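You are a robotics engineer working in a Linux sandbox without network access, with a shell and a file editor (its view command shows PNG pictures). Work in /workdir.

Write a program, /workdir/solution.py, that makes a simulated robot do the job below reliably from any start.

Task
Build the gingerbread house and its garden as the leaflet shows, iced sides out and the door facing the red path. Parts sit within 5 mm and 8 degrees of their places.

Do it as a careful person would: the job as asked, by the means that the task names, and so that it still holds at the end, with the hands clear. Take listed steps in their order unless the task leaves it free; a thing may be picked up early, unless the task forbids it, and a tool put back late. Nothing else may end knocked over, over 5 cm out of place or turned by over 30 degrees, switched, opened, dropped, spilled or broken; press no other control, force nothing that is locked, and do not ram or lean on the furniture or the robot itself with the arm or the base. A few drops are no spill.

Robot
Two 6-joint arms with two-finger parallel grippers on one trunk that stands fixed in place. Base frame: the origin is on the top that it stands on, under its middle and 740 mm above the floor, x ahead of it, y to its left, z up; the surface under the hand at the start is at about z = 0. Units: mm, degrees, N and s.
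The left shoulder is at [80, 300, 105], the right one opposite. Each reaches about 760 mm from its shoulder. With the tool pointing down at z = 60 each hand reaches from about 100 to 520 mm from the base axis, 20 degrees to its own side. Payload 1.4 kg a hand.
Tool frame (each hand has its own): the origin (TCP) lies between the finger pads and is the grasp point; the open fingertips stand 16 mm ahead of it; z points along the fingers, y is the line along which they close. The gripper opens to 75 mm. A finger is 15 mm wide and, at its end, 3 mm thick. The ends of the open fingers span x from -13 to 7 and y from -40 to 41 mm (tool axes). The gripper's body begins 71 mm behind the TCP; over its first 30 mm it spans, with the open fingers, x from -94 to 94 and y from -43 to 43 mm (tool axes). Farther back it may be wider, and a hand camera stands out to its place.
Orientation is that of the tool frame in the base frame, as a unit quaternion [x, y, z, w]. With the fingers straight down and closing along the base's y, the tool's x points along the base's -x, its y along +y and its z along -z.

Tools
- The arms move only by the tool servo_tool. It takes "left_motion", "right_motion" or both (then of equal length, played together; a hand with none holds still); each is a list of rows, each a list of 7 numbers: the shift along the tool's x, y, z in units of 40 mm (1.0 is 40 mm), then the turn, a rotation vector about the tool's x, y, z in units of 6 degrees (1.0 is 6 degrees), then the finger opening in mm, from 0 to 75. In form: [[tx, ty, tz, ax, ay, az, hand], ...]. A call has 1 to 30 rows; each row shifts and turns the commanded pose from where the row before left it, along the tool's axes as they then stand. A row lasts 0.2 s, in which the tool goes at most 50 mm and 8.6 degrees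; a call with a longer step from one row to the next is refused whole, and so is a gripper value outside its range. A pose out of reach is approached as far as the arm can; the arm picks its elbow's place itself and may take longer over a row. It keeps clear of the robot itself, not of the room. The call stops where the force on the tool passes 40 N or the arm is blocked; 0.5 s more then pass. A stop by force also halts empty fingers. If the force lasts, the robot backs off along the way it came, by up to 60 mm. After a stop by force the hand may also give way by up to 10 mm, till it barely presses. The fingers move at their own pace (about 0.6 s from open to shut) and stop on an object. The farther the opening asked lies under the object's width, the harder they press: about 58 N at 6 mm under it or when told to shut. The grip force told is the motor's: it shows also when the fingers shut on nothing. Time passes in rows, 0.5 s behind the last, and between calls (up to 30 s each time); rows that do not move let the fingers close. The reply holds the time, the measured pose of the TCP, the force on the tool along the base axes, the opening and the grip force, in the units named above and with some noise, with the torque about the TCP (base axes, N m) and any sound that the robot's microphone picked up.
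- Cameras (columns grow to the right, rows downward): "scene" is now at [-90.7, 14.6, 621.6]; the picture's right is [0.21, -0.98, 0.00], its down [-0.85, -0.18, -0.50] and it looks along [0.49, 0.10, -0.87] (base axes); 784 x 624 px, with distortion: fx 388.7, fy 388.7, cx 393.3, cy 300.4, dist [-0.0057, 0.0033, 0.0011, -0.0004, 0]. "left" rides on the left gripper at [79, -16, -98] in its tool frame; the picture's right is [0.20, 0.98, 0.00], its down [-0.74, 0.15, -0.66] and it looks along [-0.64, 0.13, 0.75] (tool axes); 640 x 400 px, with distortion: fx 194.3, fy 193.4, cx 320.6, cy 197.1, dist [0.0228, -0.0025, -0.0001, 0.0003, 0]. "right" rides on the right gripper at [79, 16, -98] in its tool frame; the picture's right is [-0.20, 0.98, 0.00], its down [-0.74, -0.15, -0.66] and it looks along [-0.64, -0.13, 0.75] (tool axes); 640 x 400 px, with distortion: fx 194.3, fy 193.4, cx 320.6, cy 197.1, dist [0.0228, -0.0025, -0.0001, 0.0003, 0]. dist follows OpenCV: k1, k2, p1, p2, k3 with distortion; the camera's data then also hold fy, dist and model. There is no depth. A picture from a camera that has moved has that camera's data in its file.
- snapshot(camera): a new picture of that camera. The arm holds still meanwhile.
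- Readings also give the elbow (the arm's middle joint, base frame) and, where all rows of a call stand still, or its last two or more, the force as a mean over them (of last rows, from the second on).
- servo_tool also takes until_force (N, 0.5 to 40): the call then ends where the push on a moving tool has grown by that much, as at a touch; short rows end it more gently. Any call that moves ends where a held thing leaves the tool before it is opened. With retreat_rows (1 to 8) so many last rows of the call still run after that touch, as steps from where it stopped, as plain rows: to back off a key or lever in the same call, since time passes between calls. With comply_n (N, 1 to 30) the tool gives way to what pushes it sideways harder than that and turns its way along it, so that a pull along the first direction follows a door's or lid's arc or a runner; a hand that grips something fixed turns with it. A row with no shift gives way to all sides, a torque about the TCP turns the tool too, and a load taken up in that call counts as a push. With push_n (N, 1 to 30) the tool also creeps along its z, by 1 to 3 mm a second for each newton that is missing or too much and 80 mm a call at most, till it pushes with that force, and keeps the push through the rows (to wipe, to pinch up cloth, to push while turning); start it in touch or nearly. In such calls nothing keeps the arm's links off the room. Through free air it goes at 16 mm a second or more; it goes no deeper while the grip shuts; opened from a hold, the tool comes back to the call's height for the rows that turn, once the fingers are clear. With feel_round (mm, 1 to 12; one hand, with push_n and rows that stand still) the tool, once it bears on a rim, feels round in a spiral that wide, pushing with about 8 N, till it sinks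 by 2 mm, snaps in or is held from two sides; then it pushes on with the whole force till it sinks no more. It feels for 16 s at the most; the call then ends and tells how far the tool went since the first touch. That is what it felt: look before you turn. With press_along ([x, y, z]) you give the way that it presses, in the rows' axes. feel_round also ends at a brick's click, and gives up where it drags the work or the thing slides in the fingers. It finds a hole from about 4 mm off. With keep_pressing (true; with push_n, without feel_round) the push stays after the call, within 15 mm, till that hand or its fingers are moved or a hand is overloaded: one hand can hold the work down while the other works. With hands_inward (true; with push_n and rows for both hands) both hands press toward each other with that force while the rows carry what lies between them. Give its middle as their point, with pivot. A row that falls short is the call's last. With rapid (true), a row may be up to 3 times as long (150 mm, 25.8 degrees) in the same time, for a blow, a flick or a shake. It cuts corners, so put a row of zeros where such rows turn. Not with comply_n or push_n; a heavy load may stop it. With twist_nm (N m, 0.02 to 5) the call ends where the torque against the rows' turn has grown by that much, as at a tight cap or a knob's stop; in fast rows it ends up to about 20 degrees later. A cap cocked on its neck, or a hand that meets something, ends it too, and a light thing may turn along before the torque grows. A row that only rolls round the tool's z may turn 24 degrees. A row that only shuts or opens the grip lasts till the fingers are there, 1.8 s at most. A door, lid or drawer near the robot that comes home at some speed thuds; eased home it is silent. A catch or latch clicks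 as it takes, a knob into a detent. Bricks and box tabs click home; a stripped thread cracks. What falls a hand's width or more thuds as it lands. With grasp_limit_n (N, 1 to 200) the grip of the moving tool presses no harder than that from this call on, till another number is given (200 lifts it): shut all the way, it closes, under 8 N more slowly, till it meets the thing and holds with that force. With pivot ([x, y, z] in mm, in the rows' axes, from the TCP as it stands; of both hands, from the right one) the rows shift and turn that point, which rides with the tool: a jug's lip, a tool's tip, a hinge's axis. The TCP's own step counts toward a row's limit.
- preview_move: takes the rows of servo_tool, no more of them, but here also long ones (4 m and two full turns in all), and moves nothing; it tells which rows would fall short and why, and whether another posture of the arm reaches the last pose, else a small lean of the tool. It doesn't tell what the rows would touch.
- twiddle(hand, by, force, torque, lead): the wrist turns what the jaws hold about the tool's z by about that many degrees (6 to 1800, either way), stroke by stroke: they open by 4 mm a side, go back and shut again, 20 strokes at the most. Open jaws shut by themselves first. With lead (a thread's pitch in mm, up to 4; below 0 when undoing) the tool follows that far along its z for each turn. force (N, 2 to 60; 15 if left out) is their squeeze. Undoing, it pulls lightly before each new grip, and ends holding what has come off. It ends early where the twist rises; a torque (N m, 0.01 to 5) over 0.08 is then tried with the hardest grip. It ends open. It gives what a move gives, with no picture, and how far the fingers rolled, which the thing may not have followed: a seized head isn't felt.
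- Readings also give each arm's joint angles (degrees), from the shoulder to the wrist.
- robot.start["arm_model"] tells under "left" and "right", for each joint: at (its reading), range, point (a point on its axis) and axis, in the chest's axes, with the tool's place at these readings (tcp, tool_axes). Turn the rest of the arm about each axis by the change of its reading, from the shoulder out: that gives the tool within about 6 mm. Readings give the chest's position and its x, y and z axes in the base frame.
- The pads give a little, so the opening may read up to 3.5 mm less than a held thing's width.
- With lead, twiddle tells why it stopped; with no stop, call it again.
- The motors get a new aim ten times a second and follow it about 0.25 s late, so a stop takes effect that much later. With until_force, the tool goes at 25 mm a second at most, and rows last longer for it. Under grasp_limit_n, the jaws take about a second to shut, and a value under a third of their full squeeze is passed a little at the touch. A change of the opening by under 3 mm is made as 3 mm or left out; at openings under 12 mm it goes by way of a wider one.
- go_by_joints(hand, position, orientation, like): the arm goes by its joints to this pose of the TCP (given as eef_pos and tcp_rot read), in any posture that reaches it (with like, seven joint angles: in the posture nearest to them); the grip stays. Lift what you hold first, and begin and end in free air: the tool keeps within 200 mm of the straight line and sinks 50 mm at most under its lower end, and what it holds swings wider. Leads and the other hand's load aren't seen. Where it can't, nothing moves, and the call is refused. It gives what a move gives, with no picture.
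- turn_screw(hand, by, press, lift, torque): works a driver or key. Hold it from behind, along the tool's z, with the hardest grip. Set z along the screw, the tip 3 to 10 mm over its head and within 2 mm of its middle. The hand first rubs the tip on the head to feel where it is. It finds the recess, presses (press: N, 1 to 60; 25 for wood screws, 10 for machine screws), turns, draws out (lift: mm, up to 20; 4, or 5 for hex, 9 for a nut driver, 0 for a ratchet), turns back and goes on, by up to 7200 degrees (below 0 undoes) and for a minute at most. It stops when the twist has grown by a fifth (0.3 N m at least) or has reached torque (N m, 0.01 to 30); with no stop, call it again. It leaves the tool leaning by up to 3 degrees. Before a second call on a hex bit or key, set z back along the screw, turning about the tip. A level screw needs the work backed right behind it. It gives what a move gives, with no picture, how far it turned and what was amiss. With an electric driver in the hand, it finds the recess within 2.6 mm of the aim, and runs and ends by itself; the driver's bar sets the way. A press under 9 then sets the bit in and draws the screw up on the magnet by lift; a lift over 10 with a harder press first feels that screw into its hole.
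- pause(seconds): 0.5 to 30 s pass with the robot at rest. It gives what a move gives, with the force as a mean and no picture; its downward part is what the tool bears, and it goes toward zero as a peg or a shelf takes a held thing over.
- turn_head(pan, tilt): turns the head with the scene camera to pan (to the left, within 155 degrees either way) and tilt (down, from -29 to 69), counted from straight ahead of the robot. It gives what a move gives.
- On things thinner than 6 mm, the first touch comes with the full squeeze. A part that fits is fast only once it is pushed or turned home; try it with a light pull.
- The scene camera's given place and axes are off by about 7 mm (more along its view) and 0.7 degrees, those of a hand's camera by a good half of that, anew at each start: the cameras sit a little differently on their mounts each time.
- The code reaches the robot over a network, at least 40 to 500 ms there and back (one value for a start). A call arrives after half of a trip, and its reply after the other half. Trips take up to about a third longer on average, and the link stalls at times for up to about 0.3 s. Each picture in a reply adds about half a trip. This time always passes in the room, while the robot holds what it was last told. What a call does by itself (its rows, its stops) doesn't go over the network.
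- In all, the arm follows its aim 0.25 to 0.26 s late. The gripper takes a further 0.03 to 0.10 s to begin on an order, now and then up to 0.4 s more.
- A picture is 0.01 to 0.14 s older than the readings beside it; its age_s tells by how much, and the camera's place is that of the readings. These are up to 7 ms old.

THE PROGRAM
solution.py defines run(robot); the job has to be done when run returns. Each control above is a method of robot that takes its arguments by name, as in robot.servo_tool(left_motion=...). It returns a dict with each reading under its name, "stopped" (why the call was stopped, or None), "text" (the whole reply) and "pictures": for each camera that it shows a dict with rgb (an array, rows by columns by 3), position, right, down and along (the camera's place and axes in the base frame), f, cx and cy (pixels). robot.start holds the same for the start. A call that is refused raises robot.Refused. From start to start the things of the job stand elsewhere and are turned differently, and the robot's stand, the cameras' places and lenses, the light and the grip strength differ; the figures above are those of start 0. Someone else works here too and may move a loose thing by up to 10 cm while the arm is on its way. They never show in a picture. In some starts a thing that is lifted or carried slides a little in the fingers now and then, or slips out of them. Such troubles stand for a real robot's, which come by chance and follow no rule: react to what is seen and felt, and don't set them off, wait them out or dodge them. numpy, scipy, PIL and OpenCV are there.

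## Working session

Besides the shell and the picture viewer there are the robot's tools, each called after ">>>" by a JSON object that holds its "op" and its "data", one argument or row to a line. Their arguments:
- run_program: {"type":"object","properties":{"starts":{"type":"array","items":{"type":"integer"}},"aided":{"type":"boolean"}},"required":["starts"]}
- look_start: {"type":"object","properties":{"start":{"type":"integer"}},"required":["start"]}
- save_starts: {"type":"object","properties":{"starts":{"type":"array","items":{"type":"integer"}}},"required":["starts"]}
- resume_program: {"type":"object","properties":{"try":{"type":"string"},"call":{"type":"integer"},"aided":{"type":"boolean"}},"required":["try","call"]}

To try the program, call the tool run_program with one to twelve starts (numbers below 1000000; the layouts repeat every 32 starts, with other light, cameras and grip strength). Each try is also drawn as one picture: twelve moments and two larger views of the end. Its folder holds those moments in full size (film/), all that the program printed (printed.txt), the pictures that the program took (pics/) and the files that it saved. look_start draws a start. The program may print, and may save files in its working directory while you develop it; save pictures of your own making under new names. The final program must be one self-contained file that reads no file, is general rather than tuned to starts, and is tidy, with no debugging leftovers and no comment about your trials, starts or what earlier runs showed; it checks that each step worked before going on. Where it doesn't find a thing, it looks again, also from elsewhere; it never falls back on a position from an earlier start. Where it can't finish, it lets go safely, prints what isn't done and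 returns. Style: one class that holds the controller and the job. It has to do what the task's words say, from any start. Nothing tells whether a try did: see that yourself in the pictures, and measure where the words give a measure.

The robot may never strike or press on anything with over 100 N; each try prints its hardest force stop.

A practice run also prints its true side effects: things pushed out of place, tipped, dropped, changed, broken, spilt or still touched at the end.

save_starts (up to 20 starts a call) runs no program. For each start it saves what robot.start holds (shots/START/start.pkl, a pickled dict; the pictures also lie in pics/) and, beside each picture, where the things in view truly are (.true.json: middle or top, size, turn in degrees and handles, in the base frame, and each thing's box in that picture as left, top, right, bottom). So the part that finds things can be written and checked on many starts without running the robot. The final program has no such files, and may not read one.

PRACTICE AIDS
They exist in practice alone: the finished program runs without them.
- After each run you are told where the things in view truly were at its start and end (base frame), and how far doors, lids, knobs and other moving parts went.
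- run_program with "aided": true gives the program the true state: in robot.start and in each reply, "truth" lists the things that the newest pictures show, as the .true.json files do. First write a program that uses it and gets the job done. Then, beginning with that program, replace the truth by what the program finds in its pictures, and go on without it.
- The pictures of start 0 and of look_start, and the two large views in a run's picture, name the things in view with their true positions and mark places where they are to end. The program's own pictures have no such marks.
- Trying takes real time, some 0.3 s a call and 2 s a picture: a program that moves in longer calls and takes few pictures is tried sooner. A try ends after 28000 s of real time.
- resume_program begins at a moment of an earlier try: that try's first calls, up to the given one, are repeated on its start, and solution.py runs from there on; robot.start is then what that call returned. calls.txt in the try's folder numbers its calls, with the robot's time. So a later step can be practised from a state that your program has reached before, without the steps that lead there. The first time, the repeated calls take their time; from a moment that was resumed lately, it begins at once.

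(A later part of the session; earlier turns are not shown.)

```bash
cd /workdir; cat src/6_find.py; cat dev/spy.py; cat dev/why2.py
```

```text
    # ------------------------------------------------------------ finding things

    def scan(self, view, thing, guesses, covariance, least, allowed=lambda pose: True):
        """Tries the thing at each guessed pose, and takes the best allowed fit if it has that much evidence."""
        before, best = (thing.parent, thing.pose, self.covariance.copy()), None
        for guess in guesses:
            self.reset(thing, None, guess, covariance)
            result = self.fit(view, thing)
            if result and result.quality > SEEN_WELL and result.evidence > (best.evidence if best else least):
                if allowed(guess @ from_twist(result.twist)):
                    best, best.guess = result, guess
        thing.parent, thing.pose, self.covariance = before
        if best:
            self.reset(thing, None, best.guess, covariance)
            self.accept(view, thing, best)
            thing.found = True
        return best is not None

    def locate(self, view, top, guesses, covariance):
        """Looks for the board or a tray with the parts that stand on it, unless it shows where it was."""
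        bare, load = top.shape, [part for part in self.parts if part.parent is top]
        top.shape = group([(bare, np.eye(4))] + [(part.shape, part.pose) for part in load])
        for part in load:
            part.found = False
        still = top.found and self.fit(view, top, top.slack)
        if not top.found or still and still.quality < 0.45 and len(still.edges) > 100:
            self.scan(view, top, guesses, covariance, 45 if top is self.board else 30)
        top.shape = bare
        for part in load:
            part.found = top.found

    def patches(self, view, part):
        """Places on the table, board or trays where the picture shows a patch of the part's tint and size."""
        camera, kind_ = self.where(view.camera), part.kind
        middles, areas = blobs(view, kind_.tint)
        middles, areas = middles[areas > 8], areas[areas > 8]
        if not len(areas):
            return []
        eye, rays = camera[:3, 3], sight_lines(view, middles) @ camera[:3, :3].T
        height = apply(kind_.rests[0], kind_.mark)[0, 2]
        depths = (height + BOARD_TOP - eye[2]) / np.minimum(rays[:, 2], -1e-3)
        ground = self.ground(eye + depths[:, None] * rays)
        depths = (height + ground - eye[2]) / np.minimum(rays[:, 2], -1e-3)
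        spots = eye + depths[:, None] * rays
        misfit = np.abs(np.log(areas * (depths / view.focal[0]) ** 2 / length(rays) / kind_.patch))
        free = self.clearance(specks(spots)[:, None], self.obstacles(part)) > 1
        good = (misfit < 1.1) & free & within_reach(spots)
        good &= ~self.obstruction(view, part)(spots - height * UP + 3 * UP)
        return [np.r_[spots[k, :2], ground[k]] for k in np.argsort(misfit) if good[k]][:6]

    def poll(self, view, part):
        """A function from a plate's poses to the mean vote of the pixels that it would cover: 1 where its tint shows
        and nothing known explains that, 0 where it may be hidden, else -1. With it comes the mask of the ones."""
        local = inverse(self.where(view.camera))
        votes = 2 * tinted(view, part.kind.tint, 5 if view.camera is self.scene else 9).astype(np.float32) - 1
        covered = np.zeros(votes.shape, np.uint8)
        for other in self.parts:
            points = apply(local @ self.where(other), other.shape.hull)
            if other.found and other is not part and points[:, 2].min() > 10:
                cv2.fillConvexPoly(covered, cv2.convexHull(project(view, points).round().astype(np.int32)), 1)
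        for *centre, radius in carried(local, np.vstack([self.arm_balls(arm) for arm in self.arms.values()])):
            if centre[2] > radius + 25:
                cv2.circle(covered, project(view, np.array(centre)).astype(int), int(radius * view.focal[0] / centre[2]), 1, -1)
        votes[cv2.dilate(covered, np.ones((5, 5))) > 0] = 0
        inner = self.random.uniform(part.shape.low, part.shape.high, (110, 3))
        inner = inner[surface_distance(part.shape, inner) < 0]

        def vote(poses):
            points = apply(local @ poses, inner).reshape(-1, len(inner), 3)
            return (sample(votes, project(view, points)) * in_picture(view, points, 0)).mean(1).reshape(poses.shape[:-2])
        return vote, votes > 0

    def covering(self, view, part, vote, spots):
        """Poses on the ground, lying or leaning, in which a plate would cover the most votes. They are found by
        climbing from random ones at the spots."""
        eye, others = self.where(view.camera)[:3, 3], self.obstacles(part, *self.tops)
        hull, from_mark = part.shape.hull[::4] - part.kind.mark, shift(*-part.kind.mark)
        poses = shift(*self.random.choice(spots, 2500).T)[:, None]
        poses[:, 0, :3, :3] = Rotation.from_quat(self.random.normal(size=(len(poses), 4))).as_matrix()
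        steps = np.r_[[0.1 * part.kind.patch ** 0.5] * 3, [0.25] * 3]
        for keep, step in ((80, 1), (40, 0.8), (25, 0.6), (18, 0.4), (14, 0.2), (14, 0)):
            rays = unit(poses[..., :3, 3] - eye)
            for _ in range(2):
                points = apply(poses, hull)
                heights = (points[..., 2] - self.ground(points)).min(-1, keepdims=True)
                poses[..., :3, 3] -= rays * heights / np.minimum(rays[..., 2:], -0.1)
            normals = poses[..., :3, 1]
            covers = vote(poses @ from_mark) * (np.abs(dot(rays, normals)) + 0.15) * (1 + 0.1 * np.abs(normals[..., 2]))
            best = np.argsort(-covers.max(1))[:min(6 * keep, (covers.max(1) > 0.07).sum())]
            poses = poses[best, covers.argmax(1)[best]]
            poses = poses[self.clearance(specks(apply(poses, hull)), others, table=False) > -7][:keep] if len(poses) else poses
            if not len(poses) or not step:
                return list(poses @ from_mark)
            poses = poses[:, None] @ from_twist(np.vstack([np.zeros(6), self.random.normal(0, step * steps, (24, 6))]))

    def spot_plate(self, view, part, nearby, guesses):
        """Looks for a fallen plate at these guesses, and at each larger patch of its tint."""
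        camera, (vote, mask) = self.where(view.camera), self.poll(view, part)
        labels = cv2.connectedComponents(cv2.dilate(mask.astype(np.uint8), np.ones((3, 3))))[1][mask]
        rays = sight_lines(view, np.vstack([np.argwhere(mask)[:, ::-1], view.centre]))[:-1] @ camera[:3, :3].T
        depths = (camera[2, 3] - 35) / np.maximum(-rays[:, 2], 0.1)
        spots = camera[:3, 3] + depths[:, None] * rays
        near = length(spots - self.middle(part)) < 80 if nearby else within_reach(spots)
        shares = np.bincount(labels, near * depths ** 2 / length(rays)) / view.focal[0] ** 2 / part.kind.patch
        for label in np.argsort(np.abs(shares - 0.8))[:12]:
            if shares[label] > 0.1 and len(guesses) < 50:
                guesses += self.covering(view, part, vote, spots[near & (labels == label)])
        guesses = [guess @ flip for guess in guesses for flip in FLIPS[:3 - len(part.kind.turns)]]
        return self.scan(view, part, guesses, turned(spread(5, 9), shift(*-part.kind.mark)), 6, lambda pose: vote(pose) > 0.25)

    def spot(self, view, part, nearby=False):
        """Looks for a part that lies loose anywhere in the picture, or only near where it is thought to be."""
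        guesses = list(self.where(part) @ spin("x", [0, 0, 0, 18, -18])) if nearby or part.ghost else []
        if part.kind.rims:
            seen = self.spot_plate(view, part, nearby, guesses)
        else:
            spots = [p for p in self.patches(view, part) if not nearby or length(p - self.middle(part)) < 60]
            guesses += [shift(*p) @ turn @ rest for p in spots for rest in part.kind.rests for turn in SPINS[::2]]
            seen = self.scan(view, part, guesses, spread(5, 9), least=3)
        if seen:
            part.station, part.slack, part.looks, part.ghost = None, ASTRAY, 0, False
        return seen

    def viewpoints(self, arm, target, distances, count, elevation=40):
        """Joint readings, clear of everything, at which the hand's camera has the target ahead of the fingers."""
        def draw(low, high):
            return self.random.uniform(low, high, count)
        pan = np.degrees(np.arctan2(target[1] - 300 * arm.side, target[0] - 60))
        turns = spin("z", pan + draw(-25, 25)) @ spin("y", draw(-50, 0)) @ spin("x", draw(-30, 30)) @ spin("z", draw(-100, 100))
        cameras = turns @ POINT_DOWN @ arm.camera.pose
        sights = unit(np.c_[draw(-0.4, 0.4), draw(-0.65, -0.2), np.ones(count)]) * draw(*distances)[:, None]
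        cameras[:, :3, 3] = target - np.einsum("nij,nj->ni", cameras[:, :3, :3], sights)
        cameras = cameras[unit(cameras[:, :3, 3] - target)[:, 2] > np.sin(elevation * DEGREE)]
        joints = solve_joints(arm.side, cameras @ inverse(arm.camera.pose)) - self.joint_error(arm, arm.joints)
        joints = joints[joint_room(joints) > 8][:250]
        joints = joints[tool_pose(arm.side, joints)[:, 2, 3] > 75]
        return joints[self.arm_clearance(arm, joints) > 32] if len(joints) else joints

    def gain(self, arm, joints, thing):
        """How much a picture from these joint readings would tell about the thing."""
        now, arm.joints = arm.joints, joints
        view = Record(camera=arm.camera, **HAND_LENS)
        pose = inverse(self.where(arm.camera)) @ self.where(thing)
        edges, doubt = self.edges_in_sight(view, thing)(pose), self.doubt(thing, arm.camera)
        arm.joints = now
        _, normals, _, slopes = linearise(view, pose, edges)
        slopes = np.einsum("ni,nij->nj", normals, slopes) * min(1, 60 / (len(edges) + 1)) ** 0.5
        return np.linalg.slogdet(np.eye(6) + 3 * slopes.T @ slopes @ doubt)[1] + 2 * np.log(len(edges) + 1)

    def face(self, arm, thing, nearest=130.0, elevation=35):
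        """Moves the hand to where its camera learns most about the thing. False if it cannot get there."""
        self.make_room(arm)
        for widen in (1, 1.5, 2):
            choices = self.viewpoints(arm, self.middle(thing), np.array([1, 1.65]) * nearest * widen, 2000, elevation)[:24]
            if len(choices):
                merits = [self.gain(arm, q, thing) - np.abs(q - arm.joints).max() / 60 for q in choices]
                if self.reaches(arm, choices[np.argmax(merits)]):
                    return True
        return False

    def reaches(self, arm, viewpoint):
        try:
            self.travel(arm, viewpoint)
        except Hemmed:
            return False
        return True

    def other(self, arm):
        return self.arms["right" if arm.side > 0 else "left"]

    def nearer_arm(self, point):
        return self.arms["left" if point[1] > 0 else "right"]

    def rest_on_ground(self, part):
        """Takes in that a loose part touches the table, the board or a tray."""
        pose, points = self.where(part), part.shape.edges["point"]
        world = apply(pose, points)
        grounds = self.ground(world + [[(7, 7, 0)], [(7, -7, 0)], [(-7, 7, 0)], [(-7, -7, 0)]])
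        for heights, sign in ((world[:, 2] - grounds.min(0), -1), (world[:, 2] - grounds.max(0), 1)):
            lowest = np.argmin(heights)
            if -0.3 < sign * heights[lowest] < 8:
                slopes = np.r_[pose[2, :3], np.cross(points[lowest], pose[2, :3])]
                return self.constrain(part, None, slopes[None], heights[[lowest]], 0.5)

    def tell_ends(self, view, part, lead):
        """Turns a gumdrop end over end in the filter if the pictures speak for it; returns by how much they do."""
        fits = []
        for _ in range(2):
            fits.append(self.fit(view, part, ASTRAY / 9))
            self.attach(part, part.parent, END_OVER_END)
        lead += fits[0].evidence - fits[1].evidence if all(fits) else 0
        if lead < 0:
            self.attach(part, part.parent, END_OVER_END)
        return abs(lead)

    def inspect(self, part):
        """Learns a loose part's pose from close by, or finds that it is not there."""
        arm, misses = self.nearer_arm(self.middle(part)), 0
        lead = 0 if "gumdrop" in part.name else np.inf
        for _ in range(7):
            if not self.face(arm, part, max(110, length(part.shape.high - part.shape.low) * 0.8)):
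                break
            view = self.take_view(arm.camera)
            if part.looks and self.observe(view, part) or self.spot(view, part, nearby=True):
                part.looks += 1
                lead = lead if lead > 12 else self.tell_ends(view, part, lead)
            else:
                misses += 1
            if misses > 1 + bool(part.kind.rims):
                part.found = False
                raise Trouble(f"the {part.name} is not where it was seen")
            if part.looks >= 3 and lead > 5:
                break
        self.rest_on_ground(part)

    def search_views(self, near):
        """Pictures from the head, and then from both hands over the table, beginning near a point."""
        for arm in self.arms.values():
            self.park(arm)
        for y in sorted((-450, 0, 450), key=lambda y: abs(y - near[1])):
            yield self.overview(y)
        board = self.where(self.board)[1, 3] if self.board.found else 0
        targets = [np.array([x, board + y, 0]) for x in (150, 370, 590) for y in range(-560, 561, 224)]
        for target in sorted(targets, key=lambda p: length(p - near)) if self.surroundings else ():
            arm = self.nearer_arm(target)
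            self.make_room(arm)
            choices = self.viewpoints(arm, target, (230, 400), 3000)
            if len(choices):
                eyes = (tool_pose(arm.side, choices) @ arm.camera.pose)[:, :3, 3]
                if self.reaches(arm, choices[np.argmax(unit(eyes - target)[:, 2])]):
                    yield self.take_view(arm.camera)

    def search(self, parts):
        """Looks around till these parts are found."""
        for view in self.search_views(self.middle(parts[0])):
            if view.camera.white is not None and all([part.found or self.spot(view, part) for part in parts]):
                return
        raise Trouble("cannot find the " + ", ".join(part.name for part in parts if not part.found))

    def overview(self, y):
        """A picture from the head, turned to that side of the table."""
        if y != self.gaze:
            pan, tilt = np.degrees([np.arctan2(y, 420), np.arctan2(620, np.hypot(420, y))])
            self.read(self.robot.turn_head(pan=float(pan), tilt=float(tilt)))
            self.gaze = y
        return self.take_view(self.scene)

    def loose_parts(self):
        return [part for part in self.parts if part.parent is None]

    def find_board_and_trays(self):
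        for view in self.search_views(np.zeros(3)):
            guesses = [shift(335, y, BOARD_TOP) @ spin("z", yaw) for y in range(-360, 361, 60) for yaw in (-9, 9)]
            self.locate(view, self.board, guesses, spread((28, 25, 0.3), (0.1, 0.1, 6)))
            for name, side in (("tray", -1), ("rack", 1)) if self.board.found else ():
                guesses = [shift(x, self.where(self.board)[1, 3] + side * y, TRAY_TOP)
                           for x in (295, 330, 365) for y in range(250, 401, 30)]
                self.locate(view, self.trays[name], guesses, spread((15, 12, 0.3), (0.1, 0.1, 5)))
            if all(top.found for top in self.tops):
                return
        raise Trouble("cannot find the board and both trays")

    def review(self):
        """Checks from the head that nothing has been moved, and looks for what has."""
        view = self.overview(round(self.where(self.board)[1, 3] / 150) * 150)
        for top in self.tops:
            guesses = [shift(x, y, 0) @ self.where(top) @ spin("z", yaw)
                       for x in range(-90, 91, 45) for y in range(-90, 91, 45) for yaw in (-14, 0, 14)]
            self.locate(view, top, guesses, spread((18, 18, 0.3), (0.1, 0.1, 6)))
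        for part in self.parts:
            movable = part.parent is None or "gumdrop" in part.name and part.parent is not self.board
            if movable and part.found and self.has_gone(view, part):
                self.stray(part)
        for part in self.loose_parts():
            part.found or self.spot(view, part)

    def has_gone(self, view, part):
        """Whether a loose part's place is in plain sight, with neither its tint nor its outline there."""
        centre, camera = apply(self.where(part), part.kind.mark), self.where(view.camera)
        around = centre + 14 * np.array([(1, 0, 0), (-1, 0, 0), (0, 1, 0), (0, -1, 0), (0, 0, 0)]) + 3 * UP
        local = apply(inverse(camera), around)
        arms = np.vstack([self.arm_balls(arm) for arm in self.arms.values()]) + [0, 0, 0, 35]
        hidden = self.obstruction(view, part, self.surroundings)(around) | behind_balls(camera[:3, 3], around, arms)
        if (hidden | ~in_picture(view, local)).any():
            return False
        pixels = np.argwhere(tinted(view, part.kind.tint))[:, ::-1]
        if (length(pixels - project(view, local[-1])) < 17 * view.focal[0] / local[-1, 2]).sum() > 5:
            return False
        result = self.fit(view, part, ASTRAY / 9)
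        return bool(result and result.quality < SEEN_WELL)

    def place_surroundings(self):
        self.surroundings = [(SHAPES[form], self.where(self.trays["tray"]) @ pose) for form, pose in SURROUNDINGS.items()]

    def survey(self):
        """Finds everything, and learns the errors of arms and cameras from close views of the board and trays."""
        for arm in self.arms.values():
            self.glide(arm, shift(-15, 0, 45) @ self.where(arm) @ spin("y", -15))
        self.find_board_and_trays()
        self.place_surroundings()
        for view in itertools.islice(self.search_views(np.zeros(3)), 3):
            for part in self.loose_parts():
                part.found or self.spot(view, part)
        for arm, name in zip(self.arms.values(), ("rack", "tray")):
            stock = [part for part in self.parts if part.parent is self.trays[name]]
            for thing in [self.board] * 4 + [stock[0], stock[3], stock[-1 if name == "rack" else 6]]:
                if self.face(arm, thing, 170):
                    self.look(arm.camera, *([thing] if thing is self.board else stock))
        self.place_surroundings()

"""Dev wrapper: logs calls, pictures and filter states."""
import os, sys, time, pickle, io, json, traceback, gzip
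sys.path.insert(0,'/workdir/dev')
import house
from house import *
np.set_printoptions(precision=1,suppress=True,linewidth=200)
SHARED={}
for n,s in SHAPES.items(): SHARED['S'+n]=s
for n,k in KINDS.items(): SHARED['K'+n]=k
IDS={id(v):k for k,v in SHARED.items()}
class P(pickle.Pickler):
    def persistent_id(s,o): return IDS.get(id(o))
class U(pickle.Unpickler):
    def persistent_load(s,k): return SHARED[k]
def dump(o,path):
    with gzip.open(path,'wb',compresslevel=1) as f: P(f).dump(o)
def load(path):
    with gzip.open(path,'rb') as f: return U(f).load()
def state(b): return {k:v for k,v in vars(b).items() if k not in('robot','dir','log')}
def restore(path,cls=Builder):
    b=cls.__new__(cls); vars(b).update(load(path))
    for a in b.arms.values():
        if not hasattr(a,'grasp'): a.grasp=Record(width=getattr(a,'span',6),girth=getattr(a,'span',6),unfit=0,cost=0)
    for a in b.arms.values(): vars(a).setdefault('witness',False); vars(a).setdefault('squeeze',15.)
    for x in b.seats+b.slots+[p.station for p in b.parts if p.station]:
        if hasattr(x,'anchors'):
            x.needs=[a for a,_ in x.anchors]; x.anchor=np.array(x.anchors[0][1],float) if x.anchors and x.form!='roof' else None; x.tries=14; del x.anchors
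    for p in b.parts:
        vars(p).setdefault('berth',0.); vars(p).setdefault('ghost',False); vars(p).setdefault('spare',16.)
    return b
class Abort(Exception): pass
class Spy:
    limit=2000
    def __init__(s,robot,d): s.r=robot; s.n=0; s.d=d; s.start=robot.start; s.Refused=robot.Refused; s.t=robot.start.get('t',0); s.truth=None; s.f=open(d+'/calls.pkl','wb'); s.last=None
    def __getattr__(s,name):
        f=getattr(s.r,name)
        def call(**k):
            r=f(**k); s.n+=1; s.t=r.get('t',s.t); s.truth=r.get('truth') or s.truth
            if name not in('snapshot','preview_move'): s.last=r
            if s.n>s.limit: raise Abort()
            pickle.dump((s.n,name,k,{a:v for a,v in r.items() if a not in('pictures',)}),s.f); s.f.flush()
            if name=='snapshot': dump(r['pictures'][k['camera']],'%s/p%04d.gz'%(s.d,s.n))
            if 'sound' in r.get('text','') or 'thud' in r.get('text','') or 'crack' in r.get('text',''): print(s.n,'TEXT',[l for l in r['text'].split('\n') if 'sound' in l or 'thud' in l or 'crack' in l])
            return r
        return call
def tw(T):
    t=to_twist(T); return np.r_[t[:3],t[3:]/DEGREE]
class Dev(Builder):
    def say(s,*a):
        line=' '.join(map(str,('%d t%.0f'%(s.robot.n,s.robot.t),)+a)); s.log.write(line+'\n'); s.log.flush()
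    def note(s,*a):
        s.log.write(' '.join(map(str,('   %d'%s.robot.n,)+a))+'\n'); s.log.flush()
    def take_view(s,camera):
        dump(state(s),'%s/s%04d.gz'%(s.dir,s.robot.n+1)); return super().take_view(camera)
    def observe(s,view,thing):
        a=s.where(thing); c=s.where(view.camera); s._q=[]; r=super().observe(view,thing)
        d=tw(inverse(inverse(c)@a)@inverse(s.where(view.camera))@s.where(thing))
        s.note('see',view.camera.name,thing.name,r,s._q,'d',d,'sd',np.sqrt(np.diag(s.doubt(thing,view.camera)))/np.r_[1,1,1,[DEGREE]*3]); return r
    def fit(s,view,thing,slack=0.0):
        r=super().fit(view,thing,slack)
        if r and hasattr(s,'_q') and len(s._q)<3: s._q.append('n%d q%.2f e%.0f b%s'%(len(r.edges),r.quality,r.evidence,','.join('%.0f'%x for x in r.faults)))
        return r
    def play(s,arm,path,**k):
        try: return super().play(arm,path,**k)
        finally:
            r=s.robot.last; e=tool_pose(arm.side,arm.joints)[:3,3]-tool_pose(arm.side,arm.command)[:3,3]
            s.note('play',sys._getframe(1).f_code.co_name,sys._getframe(2).f_code.co_name,arm.name,len(path),'at',s.where(arm)[:3,3],'lag',e,'F',np.array(r[arm.name+'_force']),'w',arm.width,'f%.0f'%arm.squeeze,r['stopped'] or '')
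    def plan(s,part,seat,*a,**k):
        t=time.time(); r=super().plan(part,seat,*a,**k); s.say('plan',part.name,r.arm.name,'cost %.1f spare %d'%(r.cost,r.spare),'%.1fs'%(time.time()-t)); return r
    def move_part(s,part,*a,**k):
        dump(state(s),'%s/m%04d.gz'%(s.dir,s.robot.n)); s.say('MOVE',part.name,s.middle(part))
        return super().move_part(part,*a,**k)
    most=10
    def note_setback(s,part,e):
        s.say('TROUBLE',e); s.most-=1; part.setbacks+=1; part.berth+=10*isinstance(e,Hemmed)
        if s.most<0: raise Abort()
    def permitted(s,arm,path):
        r=super().permitted(arm,path)
        if not r: s.say('HEMMED',arm.name,'%.0f'%s.self_gap(arm,path).min())
        return r
    def has_gone(s,v,p):
        r=super().has_gone(v,p)
        if r: s.say('gone',p.name,s.middle(p))
        return r
    def scan(s,v,t,*a,**k):
        r=super().scan(v,t,*a,**k)
        if r: s.note('found',t.name,v.camera.name,s.middle(t))
        return r
    def heights_over(s,part,place):
        h=super().heights_over(part,place)
        s.note('height',h,'of %.0f'%place.depth,tw(inverse(s.at_station(place))@s.where(part))); return h
    def steer(s,*a,**k):
        try: return super().steer(*a,**k)
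        except Turned: s.say('TURNED'); raise
    def check_house(s):
        s.say('CHECK'); dump(state(s),'%s/m%04d.gz'%(s.dir,s.robot.n)); super().check_house()
    def release(s,arm,part,place):
        s.note('release',part.name,getattr(place,'name','table'),'err',tw(inverse(s.at_station(place))@s.where(part))); super().release(arm,part,place)
        s.say('PUT',part.name,'>',getattr(place,'name','table'),tw(inverse(s.at_station(place))@s.where(part)))
def go(robot,resume=None,cls=Dev,job=None):
    d='/workdir/logs/%s_%d'%(time.strftime('%d%H%M%S'),os.getpid()); os.makedirs(d); print('LOG',d); t0=time.time()
    spy=Spy(robot,d)
    if resume: b=restore(resume,cls); b.robot=spy; spy.n=int(resume[-7:-3])
    else: b=cls(spy)
    b.dir=d; b.log=open(d+'/log.txt','w')
    try: (job or (lambda b: b.run()))(b)
    except Exception: print(traceback.format_exc()[-300:]); b.log.write(traceback.format_exc())
    print('EMPTY',[x.name for x in b.seats if not x.part],'real %.0f'%(time.time()-t0))
    dump(state(b),d+'/end.gz'); b.say('END real %.0f cpu %.0f'%(time.time()-t0,time.process_time()))
# why2.py logid statefile name : what blocks the grasps of a loose part
from spy import *
import glob,collections
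def why(b,part,top=4,holds=None,spare=SNUG):
    place=b.departure(part); holds=holds or part.kind.grasps
    for arm in b.arms.values():
        H=part.kind.turns[:,None]@np.array([g.pose for g in holds]); T=b.at_station(place)@H
        u=(T[...,2,2]<-.3)&(np.abs(T[...,2,1])<.42); u[u]=b.room(arm,T[u])>LEAST_ROOM
        W=np.broadcast_to([g.width for g in holds],u.shape)[u]; T=T[u]
        if not len(T): print('   ',arm.name,'unreachable'); continue
        St=np.array([T,b.at_station(place,place.depth+HOVER)@H[u],b.withdrawn(arm,part,place,T)]); ok=b.room(arm,St).min(0)>LEAST_ROOM
        St=St[:,ok]; n=St.shape[1]
        if not n: print('   ',arm.name,'no room'); continue
        names=['leaflet','basket','cloths']+[t.name for t in b.known() if t is not part]; obs=b.obstacles(part)
        hand=hand_balls(arm.side,W[0]+spare); hand[:,3]+=.03*length(hand[:,:3]-16*UP); J=solve_joints(arm.side,St)
        B=np.concatenate([carried(St,hand),link_balls(arm.side,J)[...,7:,:]],-2)
        G={nm+str(i):b.clearance(B,[o],np.zeros((0,4)),8.,False).min(0) for i,(nm,o) in enumerate(zip(names,obs))}
        G['table']=(B[...,2]-B[...,3]).min((0,2)); G['self']=(b.self_gap(arm,J.reshape(-1,6),False).reshape(3,-1).min(0)+2)/3
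        G['itself']=b.clearance(B[0],[(part.shape,b.at_station(place))],np.zeros((0,4)),8.,False)
        K=list(G); M=np.array([G[k] for k in K]); m=M.min(0)
        print('   ',arm.name,len(T),n)
        for k in np.argsort(-m)[:top]: print('      ',' '.join('%s %.1f'%(K[i],M[i,k]) for i in np.argsort(M[:,k])[:3]),'| z',St[0,k,:3,2].round(1),'y',St[0,k,:3,1].round(1),'J',J[0,k].round())
if __name__=='__main__':
    d=sorted(glob.glob('/workdir/logs/*%s*'%sys.argv[1]))[-1]; b=restore(d+'/'+sys.argv[2]+'.gz'); p=[p for p in b.parts if sys.argv[3] in p.name][0]
    W=b.where(p); TR=inverse(b.where(b.trays['tray'])); print(p.name,W[:3,3],W[:3,2],'in tray',(TR@W)[:3,3],'tray',b.where(b.trays['tray'])[:3,3],to_twist(b.where(b.trays['tray']))[5]/DEGREE); why(b,p)
```

```bash
cd /workdir; cat src/5_filter.py; cat dev/t7.py; cat dev/mc.py; cat dev/ed.py; cat dev/par.sh
```

```text
# ---------------------------------------------------------------- the controller and the job

# An arm's errors, per joint: offset, sag per N m, change over the range, play; then the twist of its foot.
JOINT_PLAY = np.array([0.16, 0.07, 0.07, 0.12, 0.2, 0.15])
ARM_SPREAD = np.diag(np.r_[np.r_[[1, 1, 1.2, 2.8, 1.8, 3.3], [0.01, 0.08, 0.15, 0.6, 1.5, 2], [0.3] * 6, JOINT_PLAY] ** 2,
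                           np.diag(spread(1.5, 0.2))])
USUAL_ERRORS = np.r_[np.zeros(6), [0, 0.05, 0.08, 0.25, 0.5, 0], np.zeros(18)]
JOINT_MIDDLE = np.array([0.0, 25, 75, 60, 0, 0])
FIT_FLOOR = spread(0.12, 0.15)
ON_TABLE = spread((1, 1, 0.02), (0.01, 0.01, 0.4))
IN_SLOT = spread((0.8, 0.7, 0.3), (1.5, 0.4, 0.9))
IN_JAWS = spread((1, 0.1, 1), (0.2, 1.6, 0.2))
LOOSE_IN_SEAT = spread((1, 1, 3), (5, 5, 2))
ASTRAY = spread(3, 5)
SEEN_WELL = 0.52
SIZE_DOUBT = {"board": 0.0005, "jaws": 0.0, "lollipop": 0.025, "gumdrop": 0.025, "stick": 0.015}
PAD_GIVE = 0.8
ROW_UNITS = np.r_[[40.0] * 3, [6 * DEGREE] * 3]
DITHER = np.array([0.95, 1.8, -2.2, 1.7, 1.5, 1.3])
ROOMY, SNUG = 16.0, 8.0  # by how much the jaws open wider than the part
HOVER, POISE = 20.0, 5.0  # heights over a seat's mouth at which a part arrives and is lined up
LEAST_ROOM, LEAST_GAP = 1.8, -1.5
SHOULDER, SHOULDER_LAG = np.eye(6)[1], 0.6
PARK = np.array([55.0, -2, 80, 75, 0, 0])


class Trouble(Exception):
    """A step did not work out as it should."""


class Hemmed(Trouble):
    """An arm has no clear way to its goal."""


class Turned(Trouble):
    """A part has turned so far in the jaws that the arm needs a new plan."""


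class Builder:
    def __init__(self, robot):
        self.robot = robot
        self.random = np.random.default_rng(0)
        self.covariance = np.zeros((0, 0))
        self.frames, self.things, self.parts, self.arms = [], [], [], {}
        for hand, side in SIDES.items():
            joints = read_joints(hand, robot.start)
            arm = self.add_frame(hand, None, ARM_SPREAD, side=side, errors=USUAL_ERRORS.copy(), joints=joints,
                                 command=joints, opening=75.0, width=75.0, squeeze=0.0, held=None, grasp=None, trust=0.0,
                                 way_back=None, hover=None, witness=False)
            arm.camera = self.add_frame(hand, arm, spread((3, 3.5, 4.5), 0.45), CAMERA_MOUNTS[hand], white=None)
            arm.jaws = self.add_frame("jaws", arm, spread(0.25, 0.4), slack=None)
            self.arms[hand] = arm
        self.head = self.add_frame("head", None, spread(1e-3, 1e-3))
        self.scene = self.add_frame("scene", self.head, spread((5, 5, 9), 0.7), white=None)
        self.board = self.add_thing("board", slack=9 * ON_TABLE)
        self.trays = {name: self.add_thing("tray", slack=9 * ON_TABLE) for name in STOCK}
        self.tops = [self.board, *self.trays.values()]
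        self.seats = leaflet_seats(self.board)
        self.surroundings, self.gaze, self.slots = [], None, []
        for name, tray in self.trays.items():
            for form, pose in STOCK[name]:
                part = self.add_part(form)
                part.station, part.slack = station(tray, pose, TAB, form=form, part=part), 4 * IN_SLOT
                self.slots.append(part.station)
                self.reset(part, tray, pose, 2 * IN_SLOT)
        for form in LOOSE:
            self.add_part(form)

    # ------------------------------------------------------------ what is where

    def add_frame(self, name, parent, covariance, pose=np.eye(4), errors=None, **more):
        """Adds an arm, a camera or a thing to the filter; its error is a twist in its own frame."""
        start = len(self.covariance)
        frame = Record(name=name, parent=parent, pose=pose, errors=errors, at=slice(start, start + len(covariance)), **more)
        self.covariance = np.pad(self.covariance, (0, len(covariance)))
        self.frames.append(frame)
        self.loosen(frame, covariance)
        return frame

    def add_thing(self, form, slack):
        """Slack is how far the thing may have slid when it is not quite where it was."""
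        thing = self.add_frame(form, None, slack, shape=SHAPES[form], slack=slack, found=False)
        self.things.append(thing)
        return thing

    def add_part(self, form):
        part = self.add_thing(form, slack=ASTRAY)
        vars(part).update(kind=KINDS[form], grasps=KINDS[form].grasps, station=None, looks=0, setbacks=0, berth=0.0,
                          ghost=False, spare=ROOMY)
        self.parts.append(part)
        return part

    def loosen(self, frame, covariance):
        self.covariance[frame.at, frame.at] += covariance

    def reset(self, frame, parent, pose, covariance):
        """Forgets a thing's pose and takes this one, relative to the parent."""
        frame.parent, frame.pose = parent, pose
        self.covariance[frame.at] = self.covariance[:, frame.at] = 0
        self.loosen(frame, covariance)

    def remap(self, frame, mapping):
        self.covariance[frame.at] = mapping @ self.covariance
        self.covariance[:, frame.at] = self.covariance @ mapping.T

    def attach(self, frame, parent, turn=np.eye(4)):
        """Lets a thing move with another parent from now on; a turn of its symmetry may rename its axes."""
        world = self.where(frame) @ turn
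        self.remap(frame, adjoint(inverse(world)) @ (self.twists(frame) - self.twists(parent)))
        frame.parent, frame.pose, frame.slack = parent, inverse(self.where(parent)) @ world, turned(frame.slack, turn)

    def error_basis(self, arm, joints):
        terms = (np.ones(6), gravity_torques(arm.side, joints), (joints - JOINT_MIDDLE) / 50, np.ones(6))
        return np.hstack([np.diag(term) for term in terms])

    def joint_error(self, arm, joints):
        return self.error_basis(arm, joints) @ arm.errors[:24]

    def arm_pose(self, arm, joints):
        return from_twist(arm.errors[24:]) @ tool_pose(arm.side, joints + self.joint_error(arm, joints))

    def aim(self, arm, pose):
        """The joint readings at which the tool truly has this pose."""
        joints = solve_joints(arm.side, inverse(from_twist(arm.errors[24:])) @ pose)
        return joints - self.joint_error(arm, joints - self.joint_error(arm, joints))

    def where(self, frame):
        if frame is None:
            return np.eye(4)
        if frame.errors is None:
            return self.where(frame.parent) @ frame.pose
        return self.arm_pose(frame, frame.joints)

    def twists(self, frame):
        """How each of the filter's errors moves the frame, as twists in the base frame."""
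        if frame is None:
            return np.zeros((6, len(self.covariance)))
        matrix = self.twists(frame.parent)
        if frame.errors is None:
            matrix[:, frame.at] = adjoint(self.where(frame))
        else:
            by_joint = joint_twists(frame.side, frame.joints) @ self.error_basis(frame, frame.joints)
            matrix[:, frame.at] = np.hstack([by_joint, np.eye(6)])
        return matrix

    def relative_errors(self, frame, reference):
        """How each of the filter's errors moves the frame against the reference, in the frame's axes."""
        return adjoint(inverse(self.where(frame))) @ (self.twists(frame) - self.twists(reference))

    def doubt(self, frame, reference):
        mapping = self.relative_errors(frame, reference)
        return mapping @ self.covariance @ mapping.T + 1e-12 * np.eye(6)

    def correct(self, frame, reference, twist, information):
        """Takes in that the frame is best estimated as off by this twist, with that much new information."""
        shared = self.covariance @ self.relative_errors(frame, reference).T
        prior = self.doubt(frame, reference)
        change = shared @ np.linalg.solve(prior, twist)
        self.covariance -= shared @ np.linalg.solve(np.eye(6) + information @ prior, information) @ shared.T
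        self.covariance = (self.covariance + self.covariance.T) / 2
        for other in self.frames:
            if other.errors is None:
                other.pose = other.pose @ from_twist(change[other.at])
            else:
                other.errors = other.errors + change[other.at]

    def constrain(self, frame, reference, slopes, errors, deviation):
        """Takes in that these errors, which change with the frame's twist by the slopes, are about zero."""
        information = slopes.T @ slopes / deviation ** 2
        total = np.linalg.inv(self.doubt(frame, reference)) + information
        self.correct(frame, reference, np.linalg.solve(total, -slopes.T @ errors / deviation ** 2), information)

    def track_arm(self, arm, joints):
        """Takes new joint readings; the play of the joints is known less the farther they have moved."""
        kept = np.exp(-np.abs(joints - arm.joints).max() / 12)
        play = slice(arm.at.start + 18, arm.at.start + 24)
        self.covariance[play] *= kept
        self.covariance[:, play] *= kept
        self.covariance[play, play] += np.diag((1 - kept ** 2) * JOINT_PLAY ** 2)
        arm.errors[18:24] *= kept
        arm.joints = joints

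    def known(self):
        return [thing for thing in self.things if thing.found]

    def is_held(self, thing):
        return any(arm.held is thing for arm in self.arms.values())

    def middle(self, thing):
        return apply(self.where(thing), (thing.shape.low + thing.shape.high) / 2)[0]

    def ground(self, points):
        """The height of the table, board or tray under each point."""
        heights = np.zeros(points.shape[:-1])
        for top in self.tops:
            pose = self.where(top)
            over = (np.abs(apply(inverse(pose), points)[..., :2]) < top.shape.high[:2]).all(-1)
            heights[over] = pose[2, 3]
        return heights

    # ------------------------------------------------------------ seeing

    def take_view(self, camera):
        picture = self.robot.snapshot(camera=camera.name)["pictures"][camera.name]
        view = make_view(picture, camera)
        if camera is self.scene:
            self.head.pose = picture_pose(picture)
        else:
            arm = camera.parent
            self.track_arm(arm, solve_joints(arm.side, picture_pose(picture) @ inverse(CAMERA_MOUNTS[arm.name])))
            arm.jaws.shape = jaw_shape(arm.width)
            self.observe(view, arm.jaws)
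        return view

    def arm_balls(self, arm):
        hand = carried(self.where(arm), hand_balls(arm.side, arm.width))
        return np.vstack([hand, link_balls(arm.side, arm.joints)])

    def obstruction(self, view, thing, more=()):
        """A test for which points (base frame) are hidden by the robot, other things or more (shape, pose)."""
        eye = self.where(view.camera)[:3, 3]
        balls = np.vstack([POLE_BALLS] + [self.arm_balls(arm) for arm in self.arms.values() if arm.jaws is not thing])
        balls = balls[length(balls[:, :3] - eye) > balls[:, 3] + 45]
        others = [(other.shape, inverse(self.where(other))) for other in self.known() if other is not thing]
        others += [(form, inverse(pose)) for form, pose in more]

        def hidden(points):
            blocked = behind_balls(eye, points, balls)
            for form, local in others:
                blocked |= blocks_sight(form, (local @ np.r_[eye, 1])[:3], apply(local, points), -0.3)
            return blocked | (points[:, 2] < -2)
        return hidden

    def edges_in_sight(self, view, thing):
        """A function from the thing's pose in the camera's frame to those of its edge samples that show. A held
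        thing is narrower along the jaws' way."""
        camera, hidden, form = self.where(view.camera), self.obstruction(view, thing), thing.shape
        for arm in self.arms.values():
            if arm.held is thing:
                squeeze = np.diag([1, min(1, (arm.width + PAD_GIVE) / arm.grasp.width), 1, 1])
                form = shape((form.solids, form.edges), frame=inverse(thing.pose) @ squeeze @ thing.pose)

        def visible(pose):
            edges = facing_edges(view, pose, form.edges, 400)
            edges = edges[~blocks_sight(form, inverse(pose)[:3, 3], edges["point"], 0.6)]
            if thing.name == "candy stick":  # Its stripes blur when it is seen end on.
                edges = edges[np.abs(unit(inverse(pose)[:3, 3] - edges["point"])[:, 2]) < 0.94]
            return edges[~hidden(apply(camera @ pose, edges["point"]))]
        return visible

    def fit(self, view, thing, slack=0.0):
        """Fits the thing's edges to the picture, within what is known of its pose; changes nothing."""
        root = np.linalg.cholesky(self.doubt(thing, view.camera) + slack)
        pose = inverse(self.where(view.camera)) @ self.where(thing)
        strains = [SIZE_DOUBT.get(thing.name.split()[-1], 0.005) * np.eye(3)]
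        if self.is_held(thing):
            strains.append(0.015 * np.outer(thing.pose[1, :3], thing.pose[1, :3]))
        if "lollipop" in thing.name:  # One picture does not show how far the stick points toward the camera.
            tipping = np.outer(UP, unit(inverse(pose)[:3, 3] * [1, 1, 0]))
            strains.append(0.3 * (tipping - tipping.T))
        if thing.name == "roof" and pose[2, 3] < 150:
            view = halved(view)
        result = fit_edges(view, pose, root, self.edges_in_sight(view, thing), np.array(strains),
                           thing.name == "candy stick", self.random)
        if result:
            result.slack = slack
        return result

    def accept(self, view, thing, result):
        self.loosen(thing, result.slack)
        information = result.information @ np.linalg.inv(np.eye(6) + FIT_FLOOR @ result.information)
        self.correct(thing, view.camera, result.twist, information)
        if thing is self.board and view.camera.white is None:
            snow = np.c_[self.random.uniform(-100, 100, (400, 2)), np.zeros(400)]
            snow = apply(inverse(self.where(view.camera)) @ self.where(thing), snow)
            colours = sample(view.image, project(view, snow[in_picture(view, snow)])[None])[0]
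            view.camera.white = np.median(colours[colours[:, 2] >= np.percentile(colours[:, 2], 70)], 0)

    def find_ends(self, view, stick):
        """Slides the candy stick along itself in the filter to where its ends fit; its sides do not tell that."""
        pose, best, slide = stick.pose, 0.0, 0.0
        for offset in range(-80, 81, 8):
            stick.pose = pose @ shift(0, 0, offset)
            result = self.fit(view, stick, spread((0.5, 0.5, 3), 0.5))
            if result and result.quality > SEEN_WELL and result.evidence + 5 * (offset == 0) > best:
                best, slide = result.evidence + 5 * (offset == 0), offset + result.twist[2]
        stick.pose = pose @ shift(0, 0, slide * (abs(slide) > 2))
        self.loosen(stick, spread((0, 0, min(abs(slide), 3)), 0))

    def observe(self, view, thing):
        """Updates the thing from the picture. True if it was seen, False if it is missing, None if out of sight."""
        if thing.name == "candy stick":
            self.find_ends(view, thing)
        result = self.fit(view, thing)
        if result is None:
            return None
        slid = thing.slack is not None and self.fit(view, thing, thing.slack)
        if slid and slid.evidence > result.evidence + 3 + 0.04 * len(result.edges):
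            result = slid
        if result.quality > SEEN_WELL:
            self.accept(view, thing, result)
        return bool(result.quality > SEEN_WELL)

    def look(self, camera, *things):
        """Takes a picture and updates the things from it in turn; tells what was seen of the last."""
        view = self.take_view(camera)
        return [self.observe(view, thing) for thing in things if thing and thing.found][-1]

import mk; mk.build()
from viz import *
import json,sys,traceback,os,re
L=pickle.load(open('layouts.pkl','rb'))
class Fake:
    Refused=KeyError
    def __init__(s,st): s.start=st; s.rows=0; s.calls=0
class Sim(Builder):
    def play(s,arm,path,**k):
        P=tool_pose(arm.side,np.vstack([arm.command,path])); S=inverse(P[:-1])@P[1:]
        assert length(S[:,:3,3]).max()<50 and Rotation.from_matrix(S[:,:3,:3]).magnitude().max()<8.6*DEGREE,(length(S[:,:3,3]).max(),Rotation.from_matrix(S[:,:3,:3]).magnitude().max()/DEGREE)
        arm.parked=False; arm.command=arm.joints=path[-1]; s.robot.rows+=len(path); s.robot.calls+=1
        arm.width=arm.opening if arm.opening>4 else arm.gw; arm.squeeze=15
    def permitted(s,arm,path): return s.self_gap(arm,path,not s.other(arm).held).min()>-3
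    def dismiss(s,a): a.witness=False
    def face(s,*a,**k): return False
    def route(s,arm,goal,berth):
        s.dbg=(arm.command.round(),goal.round(),s.arm_clearance(arm,np.array([arm.command,goal])),arm.held and arm.held.name); r=super().route(arm,goal,berth); s.dbg=''; return r
    def look(s,*a): return True
    def inspect(s,p): pass
    def review(s): pass
    def watch(s,*a): return [True]
    def note_setback(s,part,e): part.setbacks+=1; part.berth+=10*isinstance(e,Hemmed); s.line+='\n  !%s %s\n'%(e,getattr(s,'dbg','')); s.dbg=''; s.nerr+=1
    def plan(s,part,seat,direct=True):
        t=time.time(); r=super().plan(part,seat,direct); s.info=(r.arm.name[0] if r.spare>10 else r.arm.name[0].upper(),r.cost,time.time()-t); return r
    def pick(s,arm,part,g): arm.gw=g.width; super().pick(arm,part,g)
    def take(s,arm,part,g):
        s.t0=np.degrees(np.arccos(-s.where(arm)[2,2]*.99999)); super().take(arm,part,g)
    def release(s,arm,part,place):
        s.line+='%s:%s%.0f(%.0f>%.0f)%s '%(part.name.replace(' ','')[:7],*s.info[:2],s.t0,np.degrees(np.arccos(-s.where(arm)[2,2]*.99999)),'' if any(place is x for x in s.seats) else '~'+getattr(place,'name','T')[:7]); s.pt+=s.info[2]
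        super().release(arm,part,place)
def make(s):
    st=pickle.load(open(f'../shots/{s}/start.pkl','rb')); b=Sim(Fake(st)); T=L[s]; b.line=''; b.info=('?',0,0); b.pt=0; b.nerr=0
    def flat(W,z): return shift(W[0,3],W[1,3],z)@spin('z',to_twist(W)[5]/DEGREE)
    for t,(n,W,f) in zip(b.tops,T): b.reset(t,None,flat(W,18 if n=='board' else 16),ON_TABLE); t.found=True
    for p in b.parts: p.found=p.parent is not None
    b.surroundings=[(SHAPES[form],b.where(b.trays['tray'])@pose) for form,pose in SURROUNDINGS.items()]
    for (n,W,f),p in zip(T[-5:],b.parts[-5:]):
        if not f: W=b.resting_places(p,1,p.kind.rests)[0].pose
        for _ in range(30):
            H=apply(W,p.shape.hull); G=b.ground(H)
            if 'roof' in n or G.min()==G.max(): break
            W=shift(*unit((H[G==G.min()].mean(0)-H[G==G.max()].mean(0))*[1,1,0]))@W
        H=apply(W,p.shape.hull); W=shift(0,0,-(H[:,2]-b.ground(H)).min())@W
        b.reset(p,None,W,ON_TABLE); p.found=True
    for a in b.arms.values(): b.glide(a,shift(-15,0,45)@b.where(a)@spin('y',-15))
    return b
if __name__=='__main__':
  for s in map(int,sys.argv[1:]):
    b=make(s); t0=time.time()
    for seat in b.seats:
        seat.tries=14
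        try:
            while not seat.part and seat.tries>0: b.work_on(seat)
            if not seat.part: raise Trouble('gave up')
        except Trouble as e:
            b.line+='\n  !!%s: %s %s\n'%(seat.name,e,getattr(b,'dbg',''))
            p=[p for p in b.parts if p.name==seat.form and any(p is x for x in b.spare_parts())][0]
            for a in b.arms.values(): p=a.held or p; a.held=None; a.command=a.joints=PARK*[a.side,1,1,1,1,1]
            b.reset(p,b.board,seat.pose,IN_SLOT); seat.part=p; p.station=seat
    if os.environ.get('Q'): b.line=' '.join(w for w in re.sub(r'\(array.*','',b.line).replace('\n','').split(' ') if not re.match(r'\w+:[lrLR](\d|1\d|2[0-4])\([^~]*$',w)); b.line=re.sub(r'(![^!:]*?)(\s*\1)+',r'\1 xN',re.sub(' +',' ',b.line)); b.line=re.sub(r'\(\d+>\d+\)','',b.line); print(s,b.line,[x.name for x in b.seats if not x.part],'%.0fs'%(time.time()-t0),flush=True); continue
    print(s,b.line,'\n  rows',b.robot.rows,'calls',b.robot.calls,'time %.0f plan %.0f'%(time.time()-t0,b.pt),flush=True)
# loose things moved by up to 10 cm: is there a grasp?
from t7 import *
import collections
rng=np.random.default_rng(int(os.environ.get('SEED',0))); N=int(os.environ.get('N',12)); bad=[]; count=collections.Counter(); fails=collections.Counter()
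def built(s):
    b=make(s)
    for seat in b.seats[:4]:
        p=[p for p in b.spare_parts() if p.name==seat.form][0]; p.station.part=None; b.reset(p,b.board,seat.pose,IN_SLOT); seat.part=p; p.station=seat
    for a in b.arms.values(): a.command=a.joints=PARK*[a.side,1,1,1,1,1]
    for p in b.loose_parts():
        if b.over_board(p): b.reset(p,None,b.resting_places(p,1,p.kind.rests)[0].pose,ON_TABLE)
    return b
def cheapest(b,p):
    best=np.inf
    for p.spare in (ROOMY,SNUG):
        best=min(best,b.costs_at(p,b.departure(p)).min())
        if best<20: break
    return best
if __name__=='__main__':
  for s in map(int,sys.argv[1:]):
    b=built(s); TR=inverse(b.where(b.trays['tray']))
    for p in b.parts[-8:]:
        W0=b.where(p); keep=(p.parent,p.pose,p.station); H=apply(W0,p.shape.hull); g0=b.ground(H).max()
        if b.ground(H).min()!=g0:
            g0=b.ground(b.middle(p)[None])[0]; W0=shift(*W0[:2,3],g0)@spin('z',rng.uniform(0,360))@p.kind.rests[0]
        for _ in range(N if p.parent is None else N//3):
            for _ in range(50):
                a=rng.uniform(0,7); r=rng.uniform(50,100); W=shift(*(W0[:3,3]+[r*np.cos(a),r*np.sin(a),0]))@spin('z',rng.uniform(-30,30))@shift(*-W0[:3,3])@W0
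                H=apply(W,p.shape.hull); G=b.ground(H)
                if G.max()==g0==b.ground(W[None,:3,3])[0] and b.clearance(specks(H)[None],b.obstacles(p,*b.tops),table=False)[0]>1 and W[0,3]>20: break
            else: continue
            b.reset(p,None,W,ON_TABLE); p.station=None; c=cheapest(b,p); k=p.name.split()[-1]; count[k]+=1
            if not np.isfinite(c): fails[k]+=1; bad.append((s,b.parts.index(p),W)); print('%d %s base%s tray%s ax%s'%(s,p.name[:7],W[:3,3].round().astype(int).tolist(),(TR@W)[:2,3].round().astype(int).tolist(),W[:3,2].round(1).tolist()),flush=True) if os.environ.get('V') else 0
        b.reset(p,keep[0],keep[1],ON_TABLE); p.station=keep[2]
  print({k:'%d/%d'%(fails[k],count[k]) for k in count}); pickle.dump(bad,open('/tmp/bad_%s.pkl'%sys.argv[1],'wb'))
import os; os.chdir('/workdir')
def sub(p,a,b,cnt=1):
    s=open(p).read(); assert a in s,(p,a); open(p,'w').write(s.replace(a,b) if cnt==0 else s.replace(a,b,cnt))
def between(p,a,b,new):
    s=open(p).read(); i=s.index(a); j=s.index(b,i) if b else len(s); open(p,'w').write(s[:i]+new+s[j:])
G,SH,V,PA,F,FI,M,PL,J=['src/%s.py'%n for n in '1_geometry 2_shapes 3_vision 4_parts 5_filter 6_find 7_motion 8_plan 9_job'.split()]
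#!/bin/bash
# par.sh script "args1" "args2"
export OMP_NUM_THREADS=1 OPENBLAS_NUM_THREADS=1
cd /workdir/dev; (python $1 $2 > a.txt 2>&1 &  sleep 1; python $1 $3 > b.txt 2>&1; wait); cat a.txt b.txt
```

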